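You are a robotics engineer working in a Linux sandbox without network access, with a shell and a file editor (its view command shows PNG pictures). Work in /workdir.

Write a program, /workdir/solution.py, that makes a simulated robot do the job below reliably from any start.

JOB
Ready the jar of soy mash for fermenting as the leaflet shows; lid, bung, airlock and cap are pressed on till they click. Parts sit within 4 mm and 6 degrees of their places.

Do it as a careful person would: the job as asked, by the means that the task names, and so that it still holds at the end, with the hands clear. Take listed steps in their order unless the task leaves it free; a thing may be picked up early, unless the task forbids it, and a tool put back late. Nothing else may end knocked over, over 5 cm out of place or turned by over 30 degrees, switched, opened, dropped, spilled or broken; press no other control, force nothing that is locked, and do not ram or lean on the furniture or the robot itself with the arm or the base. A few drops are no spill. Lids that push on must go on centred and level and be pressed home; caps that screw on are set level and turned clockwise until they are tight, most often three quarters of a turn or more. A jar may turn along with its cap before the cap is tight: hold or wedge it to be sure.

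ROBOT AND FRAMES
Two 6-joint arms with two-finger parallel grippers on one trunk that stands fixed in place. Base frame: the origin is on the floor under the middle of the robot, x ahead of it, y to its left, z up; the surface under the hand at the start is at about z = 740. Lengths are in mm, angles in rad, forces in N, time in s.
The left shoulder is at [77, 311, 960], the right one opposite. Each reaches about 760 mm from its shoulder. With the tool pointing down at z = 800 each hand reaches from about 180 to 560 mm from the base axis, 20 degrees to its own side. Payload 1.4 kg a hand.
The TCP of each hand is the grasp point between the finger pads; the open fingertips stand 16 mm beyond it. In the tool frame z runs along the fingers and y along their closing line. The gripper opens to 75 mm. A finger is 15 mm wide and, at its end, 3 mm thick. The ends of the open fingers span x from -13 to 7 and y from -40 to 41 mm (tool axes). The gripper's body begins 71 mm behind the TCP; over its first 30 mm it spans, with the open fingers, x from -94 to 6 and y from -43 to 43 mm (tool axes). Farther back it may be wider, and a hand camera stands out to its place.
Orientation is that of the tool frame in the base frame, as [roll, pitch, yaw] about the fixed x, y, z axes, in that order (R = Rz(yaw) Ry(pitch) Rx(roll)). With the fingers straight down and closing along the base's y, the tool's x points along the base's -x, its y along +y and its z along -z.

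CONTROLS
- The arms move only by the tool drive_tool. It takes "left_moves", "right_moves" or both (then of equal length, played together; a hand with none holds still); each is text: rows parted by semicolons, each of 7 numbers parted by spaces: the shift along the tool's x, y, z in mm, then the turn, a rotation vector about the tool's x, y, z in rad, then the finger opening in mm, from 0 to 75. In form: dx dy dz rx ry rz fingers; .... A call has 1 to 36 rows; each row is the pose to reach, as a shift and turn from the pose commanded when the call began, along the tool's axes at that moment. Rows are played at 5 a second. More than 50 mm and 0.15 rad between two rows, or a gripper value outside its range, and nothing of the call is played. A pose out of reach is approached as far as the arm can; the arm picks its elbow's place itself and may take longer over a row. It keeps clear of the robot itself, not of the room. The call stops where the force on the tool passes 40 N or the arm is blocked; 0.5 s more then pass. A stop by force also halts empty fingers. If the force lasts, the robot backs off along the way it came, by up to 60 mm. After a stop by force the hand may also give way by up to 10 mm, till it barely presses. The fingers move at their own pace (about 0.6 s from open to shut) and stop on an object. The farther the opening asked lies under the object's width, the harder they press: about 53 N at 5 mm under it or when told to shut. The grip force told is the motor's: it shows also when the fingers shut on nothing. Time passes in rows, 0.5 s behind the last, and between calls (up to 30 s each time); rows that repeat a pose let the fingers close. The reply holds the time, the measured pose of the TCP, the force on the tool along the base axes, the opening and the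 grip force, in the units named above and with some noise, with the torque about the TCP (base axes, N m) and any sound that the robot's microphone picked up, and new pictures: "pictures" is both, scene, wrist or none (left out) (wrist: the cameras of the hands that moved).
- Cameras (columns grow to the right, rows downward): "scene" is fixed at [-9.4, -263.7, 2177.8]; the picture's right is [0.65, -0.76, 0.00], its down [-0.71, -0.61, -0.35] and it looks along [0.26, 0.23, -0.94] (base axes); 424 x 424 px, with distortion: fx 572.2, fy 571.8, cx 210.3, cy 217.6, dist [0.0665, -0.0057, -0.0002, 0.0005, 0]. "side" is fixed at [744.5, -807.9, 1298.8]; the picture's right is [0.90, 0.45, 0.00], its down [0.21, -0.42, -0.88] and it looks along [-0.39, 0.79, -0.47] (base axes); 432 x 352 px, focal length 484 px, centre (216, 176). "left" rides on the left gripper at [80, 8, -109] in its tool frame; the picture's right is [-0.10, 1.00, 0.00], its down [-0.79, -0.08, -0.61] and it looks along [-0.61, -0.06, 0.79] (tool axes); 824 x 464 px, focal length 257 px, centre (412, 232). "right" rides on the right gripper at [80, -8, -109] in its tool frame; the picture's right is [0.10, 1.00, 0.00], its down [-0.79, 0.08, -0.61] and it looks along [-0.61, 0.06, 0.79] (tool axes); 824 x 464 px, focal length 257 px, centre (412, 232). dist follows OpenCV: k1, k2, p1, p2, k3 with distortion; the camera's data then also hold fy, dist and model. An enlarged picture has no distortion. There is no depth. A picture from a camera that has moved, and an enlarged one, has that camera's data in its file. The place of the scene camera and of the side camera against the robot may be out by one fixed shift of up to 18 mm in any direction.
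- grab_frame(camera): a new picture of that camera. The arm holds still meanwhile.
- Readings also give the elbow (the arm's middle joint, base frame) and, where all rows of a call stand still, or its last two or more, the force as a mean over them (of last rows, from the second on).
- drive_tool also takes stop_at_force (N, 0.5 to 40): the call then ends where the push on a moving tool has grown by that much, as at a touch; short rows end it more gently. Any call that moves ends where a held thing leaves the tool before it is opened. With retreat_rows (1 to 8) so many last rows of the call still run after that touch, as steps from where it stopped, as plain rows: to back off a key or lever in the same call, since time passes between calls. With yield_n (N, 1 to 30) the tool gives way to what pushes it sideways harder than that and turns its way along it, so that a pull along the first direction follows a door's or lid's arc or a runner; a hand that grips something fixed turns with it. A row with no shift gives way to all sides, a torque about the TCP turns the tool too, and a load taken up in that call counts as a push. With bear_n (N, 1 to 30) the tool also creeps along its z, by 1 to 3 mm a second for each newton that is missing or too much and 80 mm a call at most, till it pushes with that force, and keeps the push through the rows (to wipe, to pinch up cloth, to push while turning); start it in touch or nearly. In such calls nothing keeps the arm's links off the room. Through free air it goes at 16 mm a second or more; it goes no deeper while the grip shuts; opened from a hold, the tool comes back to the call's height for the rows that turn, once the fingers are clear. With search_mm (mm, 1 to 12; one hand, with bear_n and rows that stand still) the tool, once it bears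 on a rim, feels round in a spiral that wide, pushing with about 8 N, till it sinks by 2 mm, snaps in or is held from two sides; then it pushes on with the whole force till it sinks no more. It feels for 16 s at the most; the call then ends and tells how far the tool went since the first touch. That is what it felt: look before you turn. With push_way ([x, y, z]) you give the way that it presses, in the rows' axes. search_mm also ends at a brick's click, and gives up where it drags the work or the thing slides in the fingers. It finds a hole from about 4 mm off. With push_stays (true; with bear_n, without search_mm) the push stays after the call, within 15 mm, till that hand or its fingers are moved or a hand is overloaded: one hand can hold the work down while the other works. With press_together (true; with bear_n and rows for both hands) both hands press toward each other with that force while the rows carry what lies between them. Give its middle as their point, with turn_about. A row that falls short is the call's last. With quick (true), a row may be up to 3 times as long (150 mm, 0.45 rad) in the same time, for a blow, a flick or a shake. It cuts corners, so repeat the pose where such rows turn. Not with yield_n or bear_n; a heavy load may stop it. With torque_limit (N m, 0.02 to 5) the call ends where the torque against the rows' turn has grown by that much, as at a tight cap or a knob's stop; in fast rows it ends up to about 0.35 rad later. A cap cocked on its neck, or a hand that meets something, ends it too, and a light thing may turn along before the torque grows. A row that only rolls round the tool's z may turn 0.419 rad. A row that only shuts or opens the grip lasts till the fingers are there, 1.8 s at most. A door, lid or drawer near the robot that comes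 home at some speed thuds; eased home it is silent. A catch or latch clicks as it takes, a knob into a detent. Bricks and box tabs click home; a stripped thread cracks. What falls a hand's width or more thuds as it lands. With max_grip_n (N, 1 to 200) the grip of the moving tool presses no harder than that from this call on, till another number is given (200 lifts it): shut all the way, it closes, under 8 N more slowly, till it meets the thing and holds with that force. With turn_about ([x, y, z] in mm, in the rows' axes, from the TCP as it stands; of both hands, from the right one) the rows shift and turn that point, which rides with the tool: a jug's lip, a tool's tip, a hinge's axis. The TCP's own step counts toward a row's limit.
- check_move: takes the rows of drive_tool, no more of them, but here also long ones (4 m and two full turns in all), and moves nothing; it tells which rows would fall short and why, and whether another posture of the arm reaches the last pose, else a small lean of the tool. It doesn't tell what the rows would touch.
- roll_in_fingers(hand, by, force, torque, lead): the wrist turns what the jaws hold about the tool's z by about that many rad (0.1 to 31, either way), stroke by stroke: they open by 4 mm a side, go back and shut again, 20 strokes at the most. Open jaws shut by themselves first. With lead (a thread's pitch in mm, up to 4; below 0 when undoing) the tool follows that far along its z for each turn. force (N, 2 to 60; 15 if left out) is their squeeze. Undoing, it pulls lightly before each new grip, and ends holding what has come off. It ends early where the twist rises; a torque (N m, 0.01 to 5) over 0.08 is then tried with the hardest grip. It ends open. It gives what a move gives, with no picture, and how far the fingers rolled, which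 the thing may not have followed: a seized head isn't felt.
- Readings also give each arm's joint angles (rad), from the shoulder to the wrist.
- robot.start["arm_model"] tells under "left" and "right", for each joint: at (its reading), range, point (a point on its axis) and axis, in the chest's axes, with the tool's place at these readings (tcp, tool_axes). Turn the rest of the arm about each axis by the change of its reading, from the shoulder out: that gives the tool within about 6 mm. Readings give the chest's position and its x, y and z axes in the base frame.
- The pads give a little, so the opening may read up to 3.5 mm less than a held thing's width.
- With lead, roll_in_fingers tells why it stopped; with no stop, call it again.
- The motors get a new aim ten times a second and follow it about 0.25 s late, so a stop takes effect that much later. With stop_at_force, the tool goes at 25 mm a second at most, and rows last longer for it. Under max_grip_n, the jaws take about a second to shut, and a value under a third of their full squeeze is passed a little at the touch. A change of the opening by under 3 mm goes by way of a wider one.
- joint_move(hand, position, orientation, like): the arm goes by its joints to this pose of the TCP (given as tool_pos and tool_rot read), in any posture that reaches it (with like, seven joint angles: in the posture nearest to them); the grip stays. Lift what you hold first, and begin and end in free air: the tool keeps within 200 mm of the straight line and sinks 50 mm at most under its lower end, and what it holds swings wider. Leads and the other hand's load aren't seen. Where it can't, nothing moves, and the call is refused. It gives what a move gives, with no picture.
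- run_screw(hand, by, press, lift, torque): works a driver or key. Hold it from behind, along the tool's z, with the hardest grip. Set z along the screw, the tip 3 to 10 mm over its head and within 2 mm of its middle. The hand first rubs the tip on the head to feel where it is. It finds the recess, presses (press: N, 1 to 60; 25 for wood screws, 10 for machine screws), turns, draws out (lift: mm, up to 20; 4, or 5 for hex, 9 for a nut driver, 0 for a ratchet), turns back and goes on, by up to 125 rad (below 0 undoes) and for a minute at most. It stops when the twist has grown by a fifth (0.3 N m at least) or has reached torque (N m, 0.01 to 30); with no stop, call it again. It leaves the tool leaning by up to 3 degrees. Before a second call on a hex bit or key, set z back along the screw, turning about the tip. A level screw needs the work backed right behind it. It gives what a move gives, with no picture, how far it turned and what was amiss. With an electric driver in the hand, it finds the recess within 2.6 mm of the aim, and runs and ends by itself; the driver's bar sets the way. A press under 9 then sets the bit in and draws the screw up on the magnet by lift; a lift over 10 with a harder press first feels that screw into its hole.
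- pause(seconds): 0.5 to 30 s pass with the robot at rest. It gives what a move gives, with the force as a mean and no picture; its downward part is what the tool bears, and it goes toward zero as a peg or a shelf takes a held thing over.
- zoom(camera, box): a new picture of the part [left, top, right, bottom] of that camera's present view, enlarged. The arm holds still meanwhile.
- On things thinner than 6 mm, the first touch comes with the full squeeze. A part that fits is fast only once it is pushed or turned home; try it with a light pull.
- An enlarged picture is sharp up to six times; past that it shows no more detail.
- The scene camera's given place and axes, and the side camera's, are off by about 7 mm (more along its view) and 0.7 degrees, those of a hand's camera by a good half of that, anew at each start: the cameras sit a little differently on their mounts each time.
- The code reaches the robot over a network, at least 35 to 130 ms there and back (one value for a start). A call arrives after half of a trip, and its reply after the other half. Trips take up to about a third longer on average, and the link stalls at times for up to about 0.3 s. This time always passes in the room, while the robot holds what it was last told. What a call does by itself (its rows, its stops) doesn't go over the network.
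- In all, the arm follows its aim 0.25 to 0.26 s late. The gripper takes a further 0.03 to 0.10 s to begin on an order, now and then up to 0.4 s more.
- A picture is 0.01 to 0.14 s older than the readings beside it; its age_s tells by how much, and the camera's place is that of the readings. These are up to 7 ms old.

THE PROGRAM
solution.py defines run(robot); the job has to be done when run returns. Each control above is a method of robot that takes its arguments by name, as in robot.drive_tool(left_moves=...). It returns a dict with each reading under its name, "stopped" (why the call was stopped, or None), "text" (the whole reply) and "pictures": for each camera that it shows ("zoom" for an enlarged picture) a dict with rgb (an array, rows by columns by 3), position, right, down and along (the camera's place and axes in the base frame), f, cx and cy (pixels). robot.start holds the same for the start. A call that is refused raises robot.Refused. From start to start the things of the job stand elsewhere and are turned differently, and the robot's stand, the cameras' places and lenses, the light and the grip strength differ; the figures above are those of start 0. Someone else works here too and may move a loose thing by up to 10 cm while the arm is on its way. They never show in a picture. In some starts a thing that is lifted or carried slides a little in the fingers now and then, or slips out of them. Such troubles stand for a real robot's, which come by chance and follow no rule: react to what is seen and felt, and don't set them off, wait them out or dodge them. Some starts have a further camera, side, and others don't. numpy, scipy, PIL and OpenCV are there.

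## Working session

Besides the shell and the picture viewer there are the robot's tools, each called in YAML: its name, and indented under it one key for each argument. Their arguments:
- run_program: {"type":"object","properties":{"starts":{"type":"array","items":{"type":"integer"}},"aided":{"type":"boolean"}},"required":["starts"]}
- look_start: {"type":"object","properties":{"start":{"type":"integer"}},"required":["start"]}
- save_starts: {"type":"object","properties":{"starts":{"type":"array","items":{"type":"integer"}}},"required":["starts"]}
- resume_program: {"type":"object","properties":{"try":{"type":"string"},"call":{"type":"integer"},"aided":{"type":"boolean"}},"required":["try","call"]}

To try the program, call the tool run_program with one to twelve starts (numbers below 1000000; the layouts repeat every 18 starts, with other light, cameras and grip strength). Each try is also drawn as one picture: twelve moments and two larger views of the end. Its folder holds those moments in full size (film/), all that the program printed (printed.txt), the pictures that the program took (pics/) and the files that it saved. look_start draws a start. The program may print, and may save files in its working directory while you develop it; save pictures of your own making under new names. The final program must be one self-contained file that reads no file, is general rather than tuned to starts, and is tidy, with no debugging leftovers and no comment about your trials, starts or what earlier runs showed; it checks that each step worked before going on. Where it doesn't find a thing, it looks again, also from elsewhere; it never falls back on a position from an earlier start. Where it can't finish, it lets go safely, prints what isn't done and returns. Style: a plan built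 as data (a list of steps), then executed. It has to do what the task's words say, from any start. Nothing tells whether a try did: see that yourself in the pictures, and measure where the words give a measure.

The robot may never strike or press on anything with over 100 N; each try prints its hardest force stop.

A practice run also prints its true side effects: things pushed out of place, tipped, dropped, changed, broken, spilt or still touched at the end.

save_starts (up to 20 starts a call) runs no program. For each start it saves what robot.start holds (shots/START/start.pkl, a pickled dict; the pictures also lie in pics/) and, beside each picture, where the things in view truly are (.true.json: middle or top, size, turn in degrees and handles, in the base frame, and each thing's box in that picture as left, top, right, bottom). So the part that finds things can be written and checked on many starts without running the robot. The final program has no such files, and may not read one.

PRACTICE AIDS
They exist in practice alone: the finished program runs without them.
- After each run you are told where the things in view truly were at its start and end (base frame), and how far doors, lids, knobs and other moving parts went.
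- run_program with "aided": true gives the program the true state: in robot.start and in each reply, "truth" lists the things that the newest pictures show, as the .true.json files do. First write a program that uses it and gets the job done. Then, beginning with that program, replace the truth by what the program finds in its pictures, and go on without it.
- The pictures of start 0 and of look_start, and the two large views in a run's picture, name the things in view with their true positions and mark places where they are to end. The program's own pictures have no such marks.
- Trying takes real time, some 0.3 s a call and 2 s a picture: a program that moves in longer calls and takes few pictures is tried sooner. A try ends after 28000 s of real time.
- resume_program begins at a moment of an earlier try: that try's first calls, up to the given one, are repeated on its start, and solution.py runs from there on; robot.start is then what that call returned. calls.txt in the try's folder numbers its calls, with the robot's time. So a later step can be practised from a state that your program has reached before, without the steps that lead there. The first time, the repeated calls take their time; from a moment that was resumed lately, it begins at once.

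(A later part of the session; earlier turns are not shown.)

```bash
cd /workdir && ls -la && cat kin.py && cat dev.py && cat solution.py
```

```text
total 112
drwxr-xr-x  7 agent agent 4096 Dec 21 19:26 .
drwxr-xr-x 22 root  root  4096 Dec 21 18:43 ..
drwxr-xr-x  2 agent agent 4096 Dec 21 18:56 __pycache__
-rw-r--r--  1 agent agent 4271 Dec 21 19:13 ba.py
-rw-r--r--  1 agent agent 2172 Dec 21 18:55 dev.py
-rw-r--r--  1 agent agent 5040 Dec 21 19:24 dims.py
-rw-r--r--  1 agent agent 7184 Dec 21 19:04 fits004.pkl
-rw-r--r--  1 agent agent 1604 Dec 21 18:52 kin.py
-rw-r--r--  1 agent agent 1124 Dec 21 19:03 load.py
-rw-r--r--  1 agent agent  788 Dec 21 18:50 mont.py
drwxr-xr-x  2 agent agent 4096 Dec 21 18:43 pics
drwxr-xr-x 15 agent agent 4096 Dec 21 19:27 runs
-rw-r--r--  1 agent agent  805 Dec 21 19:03 shapes.py
drwxr-xr-x 20 agent agent 4096 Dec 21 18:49 shots
-rw-r--r--  1 agent agent 2042 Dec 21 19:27 solution.py
drwxr-xr-x  3 agent agent 4096 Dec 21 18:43 start0
-rw-r--r--  1 agent agent  966 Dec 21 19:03 t1.py
-rw-r--r--  1 agent agent 1672 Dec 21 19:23 t2.py
-rw-r--r--  1 agent agent 2317 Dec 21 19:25 t3.py
-rw-r--r--  1 agent agent  953 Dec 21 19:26 t4.py
-rw-r--r--  1 agent agent  806 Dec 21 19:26 t5.py
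-rw-r--r--  1 agent agent  934 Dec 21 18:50 truths.py
-rw-r--r--  1 agent agent 7677 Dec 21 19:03 vis.py
import numpy as np
from scipy.spatial.transform import Rotation as Rot
def rv(v): return Rot.from_rotvec(np.asarray(v,float)).as_matrix()
def logr(R): return Rot.from_matrix(R).as_rotvec()
def rpy(a): return Rot.from_euler('xyz',a).as_matrix()
J=[0,1,3,4,5,6]
class Kin:
    def __init__(s,start,hand):
        m=start['arm_model'][hand]
        s.q0=np.array(m['at'])[J]; s.lim=np.array(m['range'])[J]
        s.pt=np.array(m['point'])[J]+[0,0,960.]; a=np.array(m['axis'])[J]; s.ax=a/np.linalg.norm(a,axis=1)[:,None]
        s.p0=np.array(m['tcp'])+[0,0,960.]; s.R0=Rot.from_matrix(np.array(m['tool_axes']).T).as_matrix()
    def fk(s,q,jac=False):
        R=np.eye(3);t=np.zeros(3);A=[];P=[]
        Rs=Rot.from_rotvec(s.ax*(q-s.q0)[:,None]).as_matrix()
        for i in range(6):
            A.append(R@s.ax[i]);P.append(R@s.pt[i]+t)
            t=t+R@(s.pt[i]-Rs[i]@s.pt[i]);R=R@Rs[i]
        p=R@s.p0+t
        if not jac: return p,R@s.R0
        A=np.array(A);P=np.array(P)
        return p,R@s.R0,np.vstack([np.cross(A,p-P).T,A.T])
    def ik(s,p,R,q=None,n=60):
        q=s.q0.copy() if q is None else q.copy()
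        W=np.array([1,1,1,200,200,200.])
        for i in range(n):
            pp,RR,Jm=s.fk(q,True)
            e=np.r_[p-pp,logr(R@RR.T)]*W
            if np.linalg.norm(e)<0.01: break
            Jw=Jm*W[:,None]
            dq=np.linalg.solve(Jw.T@Jw+np.eye(6)*30,Jw.T@e)
            dq*=min(1,0.3/np.abs(dq).max())
            q=np.clip(q+dq,s.lim[:,0],s.lim[:,1])
        return q,np.linalg.norm(e)
def ori(az,pitch):
    return rv([0,0,az])@rv([0,-pitch,0])@np.diag([-1.,1,-1])
import numpy as np,pickle
from kin import *
class Arm:
    def __init__(s,robot,hand,log):
        s.r=robot;s.h=hand;s.k=Kin(robot.start,hand);s.log=log
        s.read(robot.start);s.cp,s.cR=s.p.copy(),s.R.copy();s.g=75
    def read(s,r):
        s.last=r;s.p=np.array(r[s.h+'_tool_pos']);s.R=rpy(r[s.h+'_tool_rot']);s.q=np.array(r[s.h+'_joint angles'])[J]
        s.F=np.array(r[s.h+'_wrist_force']);s.w=r[s.h+'_gripper_width']
    def rows(s,poses,g=None,**kw):
        if g is not None: s.g=g
        t=';'.join(' '.join('%.4f'%v for v in np.r_[s.cR.T@(p-s.cp),logr(s.cR.T@R),s.g]) for p,R in poses)
        kw.setdefault('pictures','none')
        r=s.r.drive_tool(**{s.h+'_moves':t},**kw)
        s.cp,s.cR=poses[-1][0].copy(),poses[-1][1].copy();s.read(r)
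        s.log.append(dict(h=s.h,cp=s.cp,cR=s.cR,r={k:v for k,v in r.items() if k!='pictures'}))
        return r
    def go(s,p,R=None,step=30,astep=0.1,hold=1,**kw):
        p=np.array(p,float);R=s.cR if R is None else R
        w=logr(R@s.cR.T);n=int(max(1,np.ceil(np.linalg.norm(p-s.cp)/step),np.ceil(np.linalg.norm(w)/astep)))
        P=[(s.cp+(p-s.cp)*i/n,rv(w*i/n)@s.cR) for i in range(1,n+1)]+[(p,R)]*hold
        while P:
            r=s.rows(P[:36],**kw);P=P[36:]
        return r
    def show(s,tag=''):
        qc,_=s.k.ik(s.cp,s.cR,s.q)
        print(tag,'t',s.last['time_s'],'dp',np.round(s.p-s.cp,1),'dr',np.round(np.degrees(logr(s.R@s.cR.T)),2),'dq',np.round((s.q-qc)*1000,1),'F',s.F,s.last['stopped'] or '')
    def shot(s,box=None):
        r=s.r.zoom(camera=s.h,box=[int(b) for b in box]) if box is not None else s.r.grab_frame(camera=s.h)
        pic=list(r['pictures'].values())[0]
        s.log.append(dict(h=s.h,shot={k:v for k,v in pic.items() if k!='rgb'},p=s.p,R=s.R,q=s.q,w=s.w,r={k:v for k,v in r.items() if k!='pictures'}))
        return pic
def proj(pic,P):
    d=np.asarray(P,float)-pic['position']
    z=d@pic['along']
    return np.stack([pic['cx']+pic['f']*(d@pic['right'])/z,pic['cy']+pic['f']*(d@pic['down'])/z],-1),z
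def things(robot):
    return {t['name']+('2' if i and robot.start['truth'][i-1]['name']==t['name'] else ''):t for i,t in enumerate(robot.start['truth'])}
import sys,os,time
sys.path.insert(0,'/workdir')
from dev import *
def run(robot):
    np.set_printoptions(suppress=True,linewidth=200,precision=1)
    log=[];a=Arm(robot,'right',log);out=open('out.txt','w');sys.stdout=out
    def show(tag):
        q,_=a.k.ik(a.p,a.R,a.q);qc,_=a.k.ik(a.cp,a.cR,a.q);Jm=a.k.fk(q,True)[2];tau=Jm[:3].T@a.F/1000
        print(tag,a.p,np.degrees(logr(a.R@R0.T)),'F',a.F,a.last['right_ft_torque'],'dq',((qc-q)*1000).round(),'tau',tau,a.last['stopped'] or '')
    R0=ori(0.3,0.7)
    a.go([560,-420,900],ori(-0.2,0.5),g=0);R0=ori(-0.2,0.7)
    a.go([600,-480,790],R0);show('free')
    for z in (765,755,745,735,720,700,680):
        a.go([600,-480,z],step=5);show('z%d'%z)
    a.go([600,-480,790]);a.go([600,-480,750],step=5);show('free')
    while a.F[2]<2.5 and a.cp[2]>725: a.go(a.cp-[0,0,3]);show('touch')
    q0,_=a.k.ik(a.p,a.R,a.q);Jm=a.k.fk(q0,True)[2];K=np.array([80,80,80,10,10,10.]);f0=0
    for f in (4,8,12,16,20,25,12,0):
        P=[a.k.fk(q0+Jm[:3].T@[0,0,-x]/1000/K) for x in np.linspace(f0,f,7)[1:]];f0=f
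        a.rows(P+P[-1:]*2);show('f%d'%f)
    a.go([600,-480,790],R0);show('free')
    a.go([600,-480,755],R0);show('free')
    r=a.rows([(a.cp,a.cR)]*30,bear_n=20,push_way=list(a.cR.T@[0,0,-1]));show('bear');print([l for l in r['text'].split('\n') if not l.startswith(('left','right_','chest'))])
    a.rows([(a.cp,a.cR)]*3);show('after')
    a.go(a.cp+[0,0,60]);show('up60')
    a.go(a.cp-[0,0,90],step=5,stop_at_force=6);show('stop6');print([l for l in a.last['text'].split('\n') if not l.startswith(('left','right_','chest'))])
    a.rows([(a.cp,a.cR)]*3);show('after')
    a.go(a.cp+[0,0,60]);show('up60')
    for p in ([500,-400,900],[400,-300,900]):
        r=robot.joint_move(hand='right',position=p,orientation=list(Rot.from_matrix(R0).as_euler('xyz')));a.read(r);a.cp,a.cR=np.array(p,float),R0;show('jm')
        a.rows([(a.cp,a.cR)]*3);show('after')
        r=robot.grab_frame(camera='right');a.read(r);pic=r['pictures']['right'];print(a.R.T@(pic['position']-a.p))
    out.close()
```

```bash
cd /workdir && cat vis.py && cat shapes.py && cat dims.py && cat load.py && cat truths.py && cat mont.py
```

```text
import cv2
import numpy as np
from scipy.ndimage import gaussian_filter1d
from kin import rv,logr
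UP=np.array([0.,0.,1.])
def unit(v): return v/np.linalg.norm(v,axis=-1,keepdims=True)
def frame_of(axis):
    x=unit(np.cross([0.,1,0] if abs(axis[1])<0.9 else [1.,0,0],axis))
    return np.column_stack([x,np.cross(axis,x),axis])
class View:
    def __init__(s,pic):
        s.rgb=np.asarray(pic['rgb'],np.float32)
        s.pos=np.array(pic['position'],float)
        u,_,vt=np.linalg.svd(np.array([pic['right'],pic['down'],pic['along']],float).T)
        s.rot=u@vt
        s.f,s.centre=float(pic['f']),np.array([pic['cx'],pic['cy']],float)-0.5
        s.size=np.array(s.rgb.shape[1::-1])
        s.blocked=None
    def project(s,pts):
        c=(pts-s.pos)@s.rot
        d=np.maximum(c[...,2],1e-3)
        return c[...,:2]/d[...,None]*s.f+s.centre,d
    def ray(s,uv):
        uv=np.asarray(uv,float)
        return np.concatenate([(uv-s.centre)/s.f,np.ones(uv.shape[:-1]+(1,))],-1)@s.rot.T
    def sample(s,uv,img=None):
        m=uv.reshape(uv.shape[0],-1,2).astype(np.float32)
        out=cv2.remap(s.rgb if img is None else img,m,None,cv2.INTER_LINEAR,borderMode=cv2.BORDER_REPLICATE)
        return out.reshape(uv.shape[:-1]+(-1,))
class Shape:
    CELL=0.25
    def __init__(s,outline,solid=None,skip=()):
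        s.outline=np.array(outline,float);s.skip=skip
        solid=s.outline if solid is None else np.array(solid,float)
        s.radius=max(solid[:,0].max(),s.outline[:,0].max());s.height=max(solid[:,1].max(),s.outline[:,1].max())
        g=np.zeros((int(s.height/s.CELL)+9,int(s.radius/s.CELL)+5),np.uint8)
        cv2.fillPoly(g,[np.round((solid+[0,1])/s.CELL*16).astype(np.int32)],1,shift=4)
        s.grid=cv2.erode(g,np.ones((3,3),np.uint8)).astype(bool)
    def inside(s,local):
        r=np.minimum(np.hypot(local[...,0],local[...,1])/s.CELL+0.5,s.grid.shape[1]-1).astype(int)
        z=np.clip((local[...,2]+1)/s.CELL+0.5,0,s.grid.shape[0]-1).astype(int)
        return s.grid[z,r]
    def edges(s,base,axis,eye,step):
        F=frame_of(axis);e=(eye-base)@F
        er,ea=np.hypot(e[0],e[1]),np.arctan2(e[1],e[0])
        o=s.outline;d=np.diff(o,axis=0);nr=unit(np.c_[d[:,1],-d[:,0]])
        P,T,I,O=[],[],[],[]
        def faces(k,a,r,z): return nr[k,0]*(er*np.cos(a-ea)-r)+nr[k,1]*(e[2]-z)>0
        for k,(r,z) in enumerate(o):
            if r>0.01 and k not in s.skip:
                n=max(16,int(2*np.pi*r/step));a=ea+np.arange(n)*2*np.pi/n
                f0,f1=faces(max(k-1,0),a,r,z),faces(min(k,len(d)-1),a,r,z)
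                a,rim=a[f0|f1],(f0^f1)[f0|f1]
                P.append(np.c_[r*np.cos(a),r*np.sin(a),z+0*a]);T.append(np.c_[-np.sin(a),np.cos(a),0*a]);I.append(np.c_[k+0*a,0*a]);O.append(rim)
            if k<len(d) and nr[k,0]>0.2 and np.hypot(*d[k])>1.9:
                c=(r-nr[k,1]/nr[k,0]*(e[2]-z))/er
                if abs(c)<0.98:
                    n=max(1,int(np.hypot(*d[k])/step));t=(np.arange(n)+0.5)/n
                    for a in (ea+np.arccos(c),ea-np.arccos(c)):
                        rr=r+t*d[k,0]
                        P.append(np.c_[rr*np.cos(a),rr*np.sin(a),z+t*d[k,1]]);T.append(np.tile(unit(np.array([d[k,0]*np.cos(a),d[k,0]*np.sin(a),d[k,1]])),(n,1)));I.append(np.c_[k+0*t,t]);O.append(np.ones(n,bool))
        P,T,I,O=np.vstack(P),np.vstack(T),np.vstack(I),np.concatenate(O)
        L=np.hypot(2*s.radius,s.height)
        t=np.linspace(0.8**.5,L**.5,60)**2
        ok=~s.inside(P[:,None]+unit(e-P)[:,None]*t[:,None]).any(1)
        return base+P[ok]@F.T,T[ok]@F.T,I[ok],O[ok]
def image_edges(view,P,T):
    uv,depth=view.project(P);t=view.project(P+0.2*T)[0]-uv
    L=np.linalg.norm(t,axis=1);t/=np.maximum(L,1e-9)[:,None]
    n=np.c_[-t[:,1],t[:,0]]
    ok=(uv>3).all(1)&(uv<view.size-4).all(1)&(depth>20)
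    if view.blocked is not None: ok&=~view.blocked(P)
    c=(uv-view.centre)/view.f
    grad=np.c_[n,-(n*c).sum(1)]*(view.f/depth)[:,None]@view.rot.T
    return uv,n,grad,ok,L/(0.2*view.f/depth)
def find_edges(view,uv,n,reach):
    h=max(0.5,reach/12);m=int(reach/h)+4
    s=np.arange(-m,m+1)*h;t=np.linspace(-1,1,5)*max(2,reach/4)
    tan=np.c_[n[:,1],-n[:,0]]
    prof=view.sample(uv[:,None,None]+s[None,:,None,None]*n[:,None,None]+t[None,None,:,None]*tan[:,None,None]).mean(2)
    sig=max(0.9/h,1.0)
    g=np.linalg.norm(gaussian_filter1d(prof,sig,axis=1,order=1),axis=2)*sig*2.5
    a,b,c=g[:,:-2],g[:,1:-1],g[:,2:]
    off=s[1:-1]+h*np.clip(0.5*(a-c)/np.minimum(a-2*b+c,-1e-6),-.5,.5)
    w=((b>=a)&(b>c)&(abs(off)<=reach))*b**2/(b**2+25**2)
    k=np.argmax(w*np.sqrt(b)*np.exp(-0.5*(off/(0.6*reach))**2),1);i=np.arange(len(uv))
    return off[i,k],w[i,k]
def robust(J,r,w,scale,prior,pull=None):
    x=np.zeros(J.shape[1]);pull=0*x if pull is None else pull
    for sc in (2*scale,1.4*scale,scale,scale):
        ww=w/(1+((r-J@x)/sc)**2)**2
        H=J.T@(J*ww[:,None])+prior
        x=np.linalg.solve(H,J.T@(ww*r)+prior@pull)
    return x,H
def fit(shape,base,axis,views,reaches=(16,10,6,4,3,2.5),tilt=0.3,shift=30.):
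    base,axis=np.array(base,float),np.array(axis,float);b0,a0=base.copy(),axis.copy()
    for reach in reaches:
        Js,rs,ws=[],[],[];mid=base+axis*shape.height/2;F=frame_of(axis)
        for v in views:
            P,T,I,O=shape.edges(base,axis,v.pos,max(np.linalg.norm(mid-v.pos)/v.f*4,shape.radius/25))
            uv,n,g,ok,L=image_edges(v,P,T)
            if ok.sum()<8: continue
            off,w=find_edges(v,uv[ok],n[ok],reach)
            Js.append(np.c_[g[ok],np.cross(P[ok]-mid,g[ok])@F[:,:2]]);rs.append(off);ws.append(w*L[ok].clip(0,1)*np.where(O[ok],1,0.3))
        if not Js: return None
        J,r,w=np.vstack(Js),np.concatenate(rs),np.concatenate(ws)
        prior=np.diag(np.r_[[shift**-2.]*3,[tilt**-2.]*2])*reach**2
        x,H=robust(J,r,w,reach/3,prior,np.r_[b0+a0*shape.height/2-mid,np.cross(axis,a0)@F[:,:2]])
        axis=rv(F[:,:2]@x[3:])@axis;base=mid+x[:3]-axis*shape.height/2
    e=abs(r-J@x)
    return base,axis,float(((e<1.2)&(w>0.03)).mean())
def draw(img,view,shape,base,axis,col=(255,0,255),step=None):
    P,T,I,O=shape.edges(base,axis,view.pos,step or np.linalg.norm(base-view.pos)/view.f*7)
    uv,n,g,ok,L=image_edges(view,P,T)
    for p,o in zip(uv[ok],O[ok]): cv2.circle(img,tuple(int(x) for x in np.round(p*8)),6,col if o else (0,0,255),-1,cv2.LINE_AA,3)
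def locate(shape,base,axis,view,radius,scales=(0.9,1,1.1)):
    dist=np.linalg.norm(base-view.pos);k=min(1,45/(view.f*max(shape.radius,20)/dist))
    img=cv2.GaussianBlur(cv2.resize(view.rgb,None,fx=k,fy=k,interpolation=cv2.INTER_AREA),(0,0),1.0)
    gx,gy=cv2.Sobel(img,-1,1,0)/8,cv2.Sobel(img,-1,0,1)/8
    xx,yy,xy=(gx*gx).sum(2),(gy*gy).sum(2),(gx*gy).sum(2)
    den=xx+yy+5**2
    C,S=cv2.GaussianBlur((xx-yy)/den,(0,0),0.8),cv2.GaussianBlur(2*xy/den,(0,0),0.8)
    R=int(radius*view.f/dist*k)+1;pad=R+2
    C,S=(cv2.copyMakeBorder(m,pad,pad,pad,pad,cv2.BORDER_CONSTANT) for m in (C,S))
    best=(-9,)
    for sc in scales:
        mid=base+axis*shape.height/2;mid=view.pos+(mid-view.pos)*sc;b=mid-axis*shape.height/2
        P,T,I,O=shape.edges(b,axis,view.pos,dist/view.f/k*2.5)
        uv,n,g,ok,L=image_edges(view,P,T);w=(L.clip(0,1)*np.where(O,1,0.3))[ok]
        if ok.sum()<8: continue
        score=np.zeros((2*R+1,2*R+1),np.float32)
        for (x,y),(nx,ny),wi in zip(np.round((uv[ok]+.5)*k-.5).astype(int)+2,n[ok],w):
            score+=wi*((nx*nx-ny*ny)*C[y:y+2*R+1,x:x+2*R+1]+2*nx*ny*S[y:y+2*R+1,x:x+2*R+1])
        y,x=np.unravel_index(score.argmax(),score.shape);s=score[y,x]/w.sum()
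        if s>best[0]:
            c,d=view.project(mid)
            best=(s,view.pos+view.ray(c+np.array([x-R,y-R])/k)*d-axis*shape.height/2)
    return best
from vis import Shape
O={
'pressing plate':[(0,0),(41.5,0),(41.5,5),(6,5),(6,46),(5,47),(0,47)],
'stoneware weight':[(7.5,0),(27,0),(27,16),(7.5,16),(7.5,0)],
'sealing ring':[(48,0),(54,0),(54,9),(48,9),(48,0)],
'jar lid':[(10.5,10),(48,10),(48,0),(52.5,0),(52.5,13),(51.5,14),(24,14),(24,30),(10.5,30),(10.5,10)],
'bored bung':[(5,0),(10,0),(10,10),(15,10),(15,22),(5,22),(5,0)],
'airlock':[(0,0),(4.5,0),(4.5,18),(17,18),(17,66),(14,66),(14,21),(0,21)],
'airlock float':[(0,0),(11,0),(11,27),(10,28),(0,28)],
'airlock cap':[(0,10),(18,10),(18,0),(21,0),(21,13),(20,14),(0,14)],
'dial thermometer':[(0,0),(1,0),(2.5,3),(2.5,55),(16,55),(16,67),(15,68),(0,68)],
'mash jar':[(54.3,66),(54.3,75)],
}
S={k:Shape(v) for k,v in O.items()}
S['mash jar']=Shape(O['mash jar'],solid=[(0,0),(53,0),(53,75),(0,75)])
from load import *
from kin import *
from ba import skew
from truths import truth
np.set_printoptions(suppress=True,precision=2,linewidth=220)
def true_views(s):
    run=f'006_start{s}';L=[e for e in shots(run) if e['name']=='cal'];P,R,X,H,c=pickle.load(open(f'runs/{run}/ba.pkl','rb'))
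    st=pickle.load(open(f'shots/{s}/start.pkl','rb'));K={h:Kin(st,h) for h in('left','right')}
    P0=np.array([e['view'].pos for e in L]);R0=np.array([e['view'].rot for e in L])
    for it in range(3):
        y=np.c_[P-P0,logr(R@R0.transpose(0,2,1))];m=len(L);A=np.zeros((m,6,31))
        for i,e in enumerate(L):
            p,RR,Jm=K[e['h']].fk(e['q'],True);o=7+12*(e['h']=='left');Jm[:3]+=np.cross(Jm[3:].T,P0[i]-p).T
            A[i,:3,:3]=np.eye(3);A[i,:3,3:6]=-skew(P0[i]-[450,0,750]);A[i,3:,3:6]=np.eye(3);A[i,:3,6]=P0[i]-[450,0,750]
            A[i,:,o:o+6]=Jm;A[i,:3,o+6:o+9]=RR;A[i,3:,o+9:o+12]=RR
        sig=np.r_[[30]*3,[.1]*3,.05,np.tile(np.r_[[.01]*3,[.05]*3,[3]*3,[.006]*3],2)]
        w=np.where((c>60)[:,None],1/np.array([1,1,1,.004,.004,.004]),0)
        Aw=(A*w[...,None]).reshape(-1,31);x=np.linalg.solve(Aw.T@Aw+np.diag(sig**-2.),Aw.T@(y*w).ravel())
        G=rv(-x[3:6]);P=(P-[450,0,750]-x[:3])@G.T/(1+x[6])+[450,0,750];R=G@R
    for e,p,r in zip(L,P,R): e['view'].pos,e['view'].rot=p,r
    return [e for e,k in zip(L,c) if k>80]
def shapefit(make,p0,sig,groups,solid=None,reaches=(5,4,3,3,2.5,2.5,2,2,2,2),skip=()):
    p=np.array(p0,float);poses=[[g[0].copy(),g[1].copy()] for g in groups];n=len(p)
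    for reach in reaches:
        sh=Shape(make(*p),solid(*p) if solid else None,skip);D=np.array([np.array(make(*(p+np.eye(n)[i])),float)-sh.outline for i in range(n)])
        D=np.concatenate([D,D[:,-1:]],1)
        Js,rs,ws=[],[],[]
        for gi,(g,(b,a)) in enumerate(zip(groups,poses)):
            F=frame_of(a)
            for v in g[2]:
                P,T,I,O=sh.edges(b,a,v.pos,np.linalg.norm(b-v.pos)/v.f*3);uv,nn,gr,ok,L=image_edges(v,P,T)
                if ok.sum()<8: continue
                off,w=find_edges(v,uv[ok],nn[ok],reach);P,gr,I=P[ok],gr[ok],I[ok]
                rad=unit((P-b)-np.outer((P-b)@a,a));k=I[:,0].astype(int);t=I[:,1,None]
                d=D[:,k]*(1-t)+D[:,k+1]*t
                Jm=np.zeros((len(P),n+5*len(groups)));Jm[:,:n]=(d[...,0]*(rad*gr).sum(1)+d[...,1]*(gr@a)).T
                Jm[:,n+5*gi:n+5*gi+5]=np.c_[gr,np.cross(P-b,gr)@F[:,:2]]
                Js.append(Jm);rs.append(off);ws.append(w*L[ok].clip(0,1))
        pr=np.diag(np.r_[np.array(sig,float)**-2,np.tile([.001]*3+[10]*2,len(groups))])
        x,H=robust(np.vstack(Js),np.concatenate(rs),np.concatenate(ws),reach/3,pr,np.r_[p0-p,np.zeros(5*len(groups))])
        p=p+x[:n]
        for gi,ps in enumerate(poses):
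            d=x[n+5*gi:n+5*gi+5];ps[0]=ps[0]+d[:3];ps[1]=rv(frame_of(ps[1])[:,:2]@d[3:])@ps[1]
    return p,poses,sh
M={
'pressing plate':(lambda R,H,t,r,c:[(0,0),(R,0),(R,t-c),(R-c,t),(r,t),(r,H-1),(r-1,H),(0,H)],[41.5,47,5,6,.3],[.001,1,1,1,.001]),
'stoneware weight':(lambda R,H,r,c,c2:[(r,0),(R-c,0),(R,c),(R,H-c),(R-c,H),(r+c2,H),(r,H-c2),(r,0)],[27,16,7,.6,1],[.001,1,1,.3,.3]),
'sealing ring':(lambda R,H,r:[(r,0),(R,0),(R,H),(r,H),(r,0)],[54,9,47.5],[.001,1,1]),
'jar lid':(lambda R,H,t,k,r,c,c2:[(r,10),(48,10),(48,0),(R,0),(R,t-c),(R-c,t),(k,t),(k,H),(r+c2,H),(r,H-c2),(r,10)],[52.5,30,14.5,23,9.5,1,1],[.001,1,1,1,1,.3,.3]),
'bored bung':(lambda R,H,t,k,r,c:[(r,0),(k,0),(k,t),(R,t),(R,H),(r+c,H),(r,H-c),(r,0)],[15,22,10,9.7,4.7,1],[.001,1,1,1,1,.3]),
'airlock':(lambda R,H,t,k,r:[(0,0),(k,0),(k,t),(R,t),(R,H),(r,H),(r,t+3),(0,t+3)],[17,66,20,4.5,14],[.001,1,1,1,1]),
'airlock float':(lambda R,H,c:[(0,0),(R,0),(R,H-c),(R-c,H),(0,H)],[11,28,1],[.001,1,.3]),
'airlock cap':(lambda R,H,c:[(0,10),(18,10),(18,0),(R,0),(R,H-c),(R-c,H),(0,H)],[21,14,1],[.001,1,.3]),
'dial thermometer':(lambda R,H,t,r,c,tp:[(0,0),(1,0),(r,tp),(r,t),(R-c,t),(R,t+c),(R,H-c),(R-c,H),(0,H)],[16,68,55,2.5,1,3],[.001,1,1,1,.3,1]),
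}
if __name__=='__main__':
  F=pickle.load(open('fits004.pkl','rb'));V={e['file']:e['view'] for s in(0,6) for e in shots(f'004_start{s}')};ims=[]
  for n,(mk,p0,sg) in M.items():
    G=[]
    for s,nn,f,b,a in F:
        if nn!=n or (n,s)==('stoneware weight',6): continue
        sh=Shape(mk(*p0));v=V[f];mid=b+a*sh.height/2;c=[]
        for k in range(9):
            a1=rv(frame_of(a)[:,:2]@[np.cos(k*.785),np.sin(k*.785)]*0.13*(k>0))@a
            sc,b1=locate(sh,mid-a1*sh.height/2,a1,v,10,(.95,1,1.05));c.append(fit(sh,b1,a1,[v]))
        b,a,q=max(c,key=lambda x:x[2]);G.append((b,a,[v]))
    p,poses,sh=shapefit(mk,p0,sg,G,reaches=(8,6,5,4,3,3,2.5,2.5,2,2));print(n,p,[np.degrees(a[:2]) for b,a in poses])
    for s in(0,1):
      if G[2*s:]: print('    ',shapefit(mk,p,sg,[(b,a,g[2]) for (b,a),g in zip(poses,G)][2*s:2*s+2])[0])
    v=G[1][2][0];b,a=poses[1];im=v.rgb.astype(np.uint8).copy();draw(im,v,sh,b,a);u=v.project(b+a*sh.height/2)[0].astype(int)
    x=np.clip(u[0]-200,0,424);y=np.clip(u[1]-150,0,164);ims.append(im[y:y+300,x:x+400])
  sheet(ims,'/tmp/a.png',3,1.5)
import pickle,glob,json,re,numpy as np
from PIL import Image
from vis import *
def shots(run):
    L=[e for e in pickle.load(open(f'runs/{run}/log.pkl','rb')) if 'shot' in e]
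    F=[f for f in sorted(glob.glob(f'runs/{run}/pics/*.png')) if '/000_' not in f]
    assert len(L)==len(F),(len(L),len(F))
    for e,f in zip(L,F):
        e['view']=View(dict(e['shot'],rgb=np.array(Image.open(f).convert('RGB'))));e['file']=f
    return L
def true_pose(t,S):
    c=np.array(t['centre'],float);n=t['name']
    if n=='mash jar':
        y=np.radians(t['yaw']);return np.r_[c[:2]-16.5*np.array([np.cos(y),np.sin(y)]),740],UP
    return c-UP*S[n].height/2,UP
def sheet(ims,out,cols,scale,rot=True):
    ims=[cv2.resize(np.ascontiguousarray(i[::-1,::-1] if rot else i),None,fx=scale,fy=scale,interpolation=cv2.INTER_AREA if scale<1 else cv2.INTER_CUBIC) for i in ims]
    h=max(i.shape[0] for i in ims);w=max(i.shape[1] for i in ims)
    M=np.zeros((h*((len(ims)+cols-1)//cols),w*cols,3),np.uint8)
    for k,i in enumerate(ims): M[h*(k//cols):h*(k//cols)+i.shape[0],w*(k%cols):w*(k%cols)+i.shape[1]]=i
    Image.fromarray(M).save(out)
import json,pickle,glob
import numpy as np
def truth(s):
    T={}
    for f in sorted(glob.glob(f'shots/{s}/pics/*.true.json')):
        for t in json.load(open(f))['things']:
            T[(t['name'],tuple(t['centre']))]=t
    return list(T.values())
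if __name__=='__main__':
  A={}
  for s in range(18):
    st=pickle.load(open(f'shots/{s}/start.pkl','rb'))
    p=st['pictures']
    print(s,list(p),p['scene']['position'],p['scene']['f'],p['scene']['rgb'].shape,p['left']['f'],p['left']['rgb'].shape,st['chest position'],st['left_tool_pos'],p['side']['position'] if 'side' in p else None)
    for t in truth(s): A.setdefault(t['name'],[]).append((s,t))
  for n in A:
    print(n)
    for s,t in A[n]: print('  ',s,[int(v) for v in t['centre']],[int(v) for v in t['size']],int(t['yaw']),t['tilt'],[int(v) for v in t['foot_top_z']],{k:v for k,v in t.items() if k not in('name','centre','size','yaw','tilt','foot_top_z','box')} or '')
import sys
from PIL import Image, ImageDraw
def mont(files,out,cols=3,scale=1.0,rot=0,label=False):
    ims=[Image.open(f).convert('RGB') for f in files]
    if rot: ims=[i.rotate(rot,expand=False,resample=Image.BICUBIC) for i in ims]
    ims=[i.resize((int(i.width*scale),int(i.height*scale)),Image.LANCZOS) for i in ims]
    w=max(i.width for i in ims);h=max(i.height for i in ims)
    rows=(len(ims)+cols-1)//cols
    M=Image.new('RGB',(w*cols,h*rows))
    for k,i in enumerate(ims):
        if label: ImageDraw.Draw(i).text((3,3),'/'.join(files[k].split('/')[-3:]),fill=(255,255,0))
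        M.paste(i,(w*(k%cols),h*(k//cols)))
    M.save(out)
if __name__=='__main__':
    out,cols,scale=sys.argv[1],int(sys.argv[2]),float(sys.argv[3])
    mont(sys.argv[4:],out,cols,scale,label=True)
```

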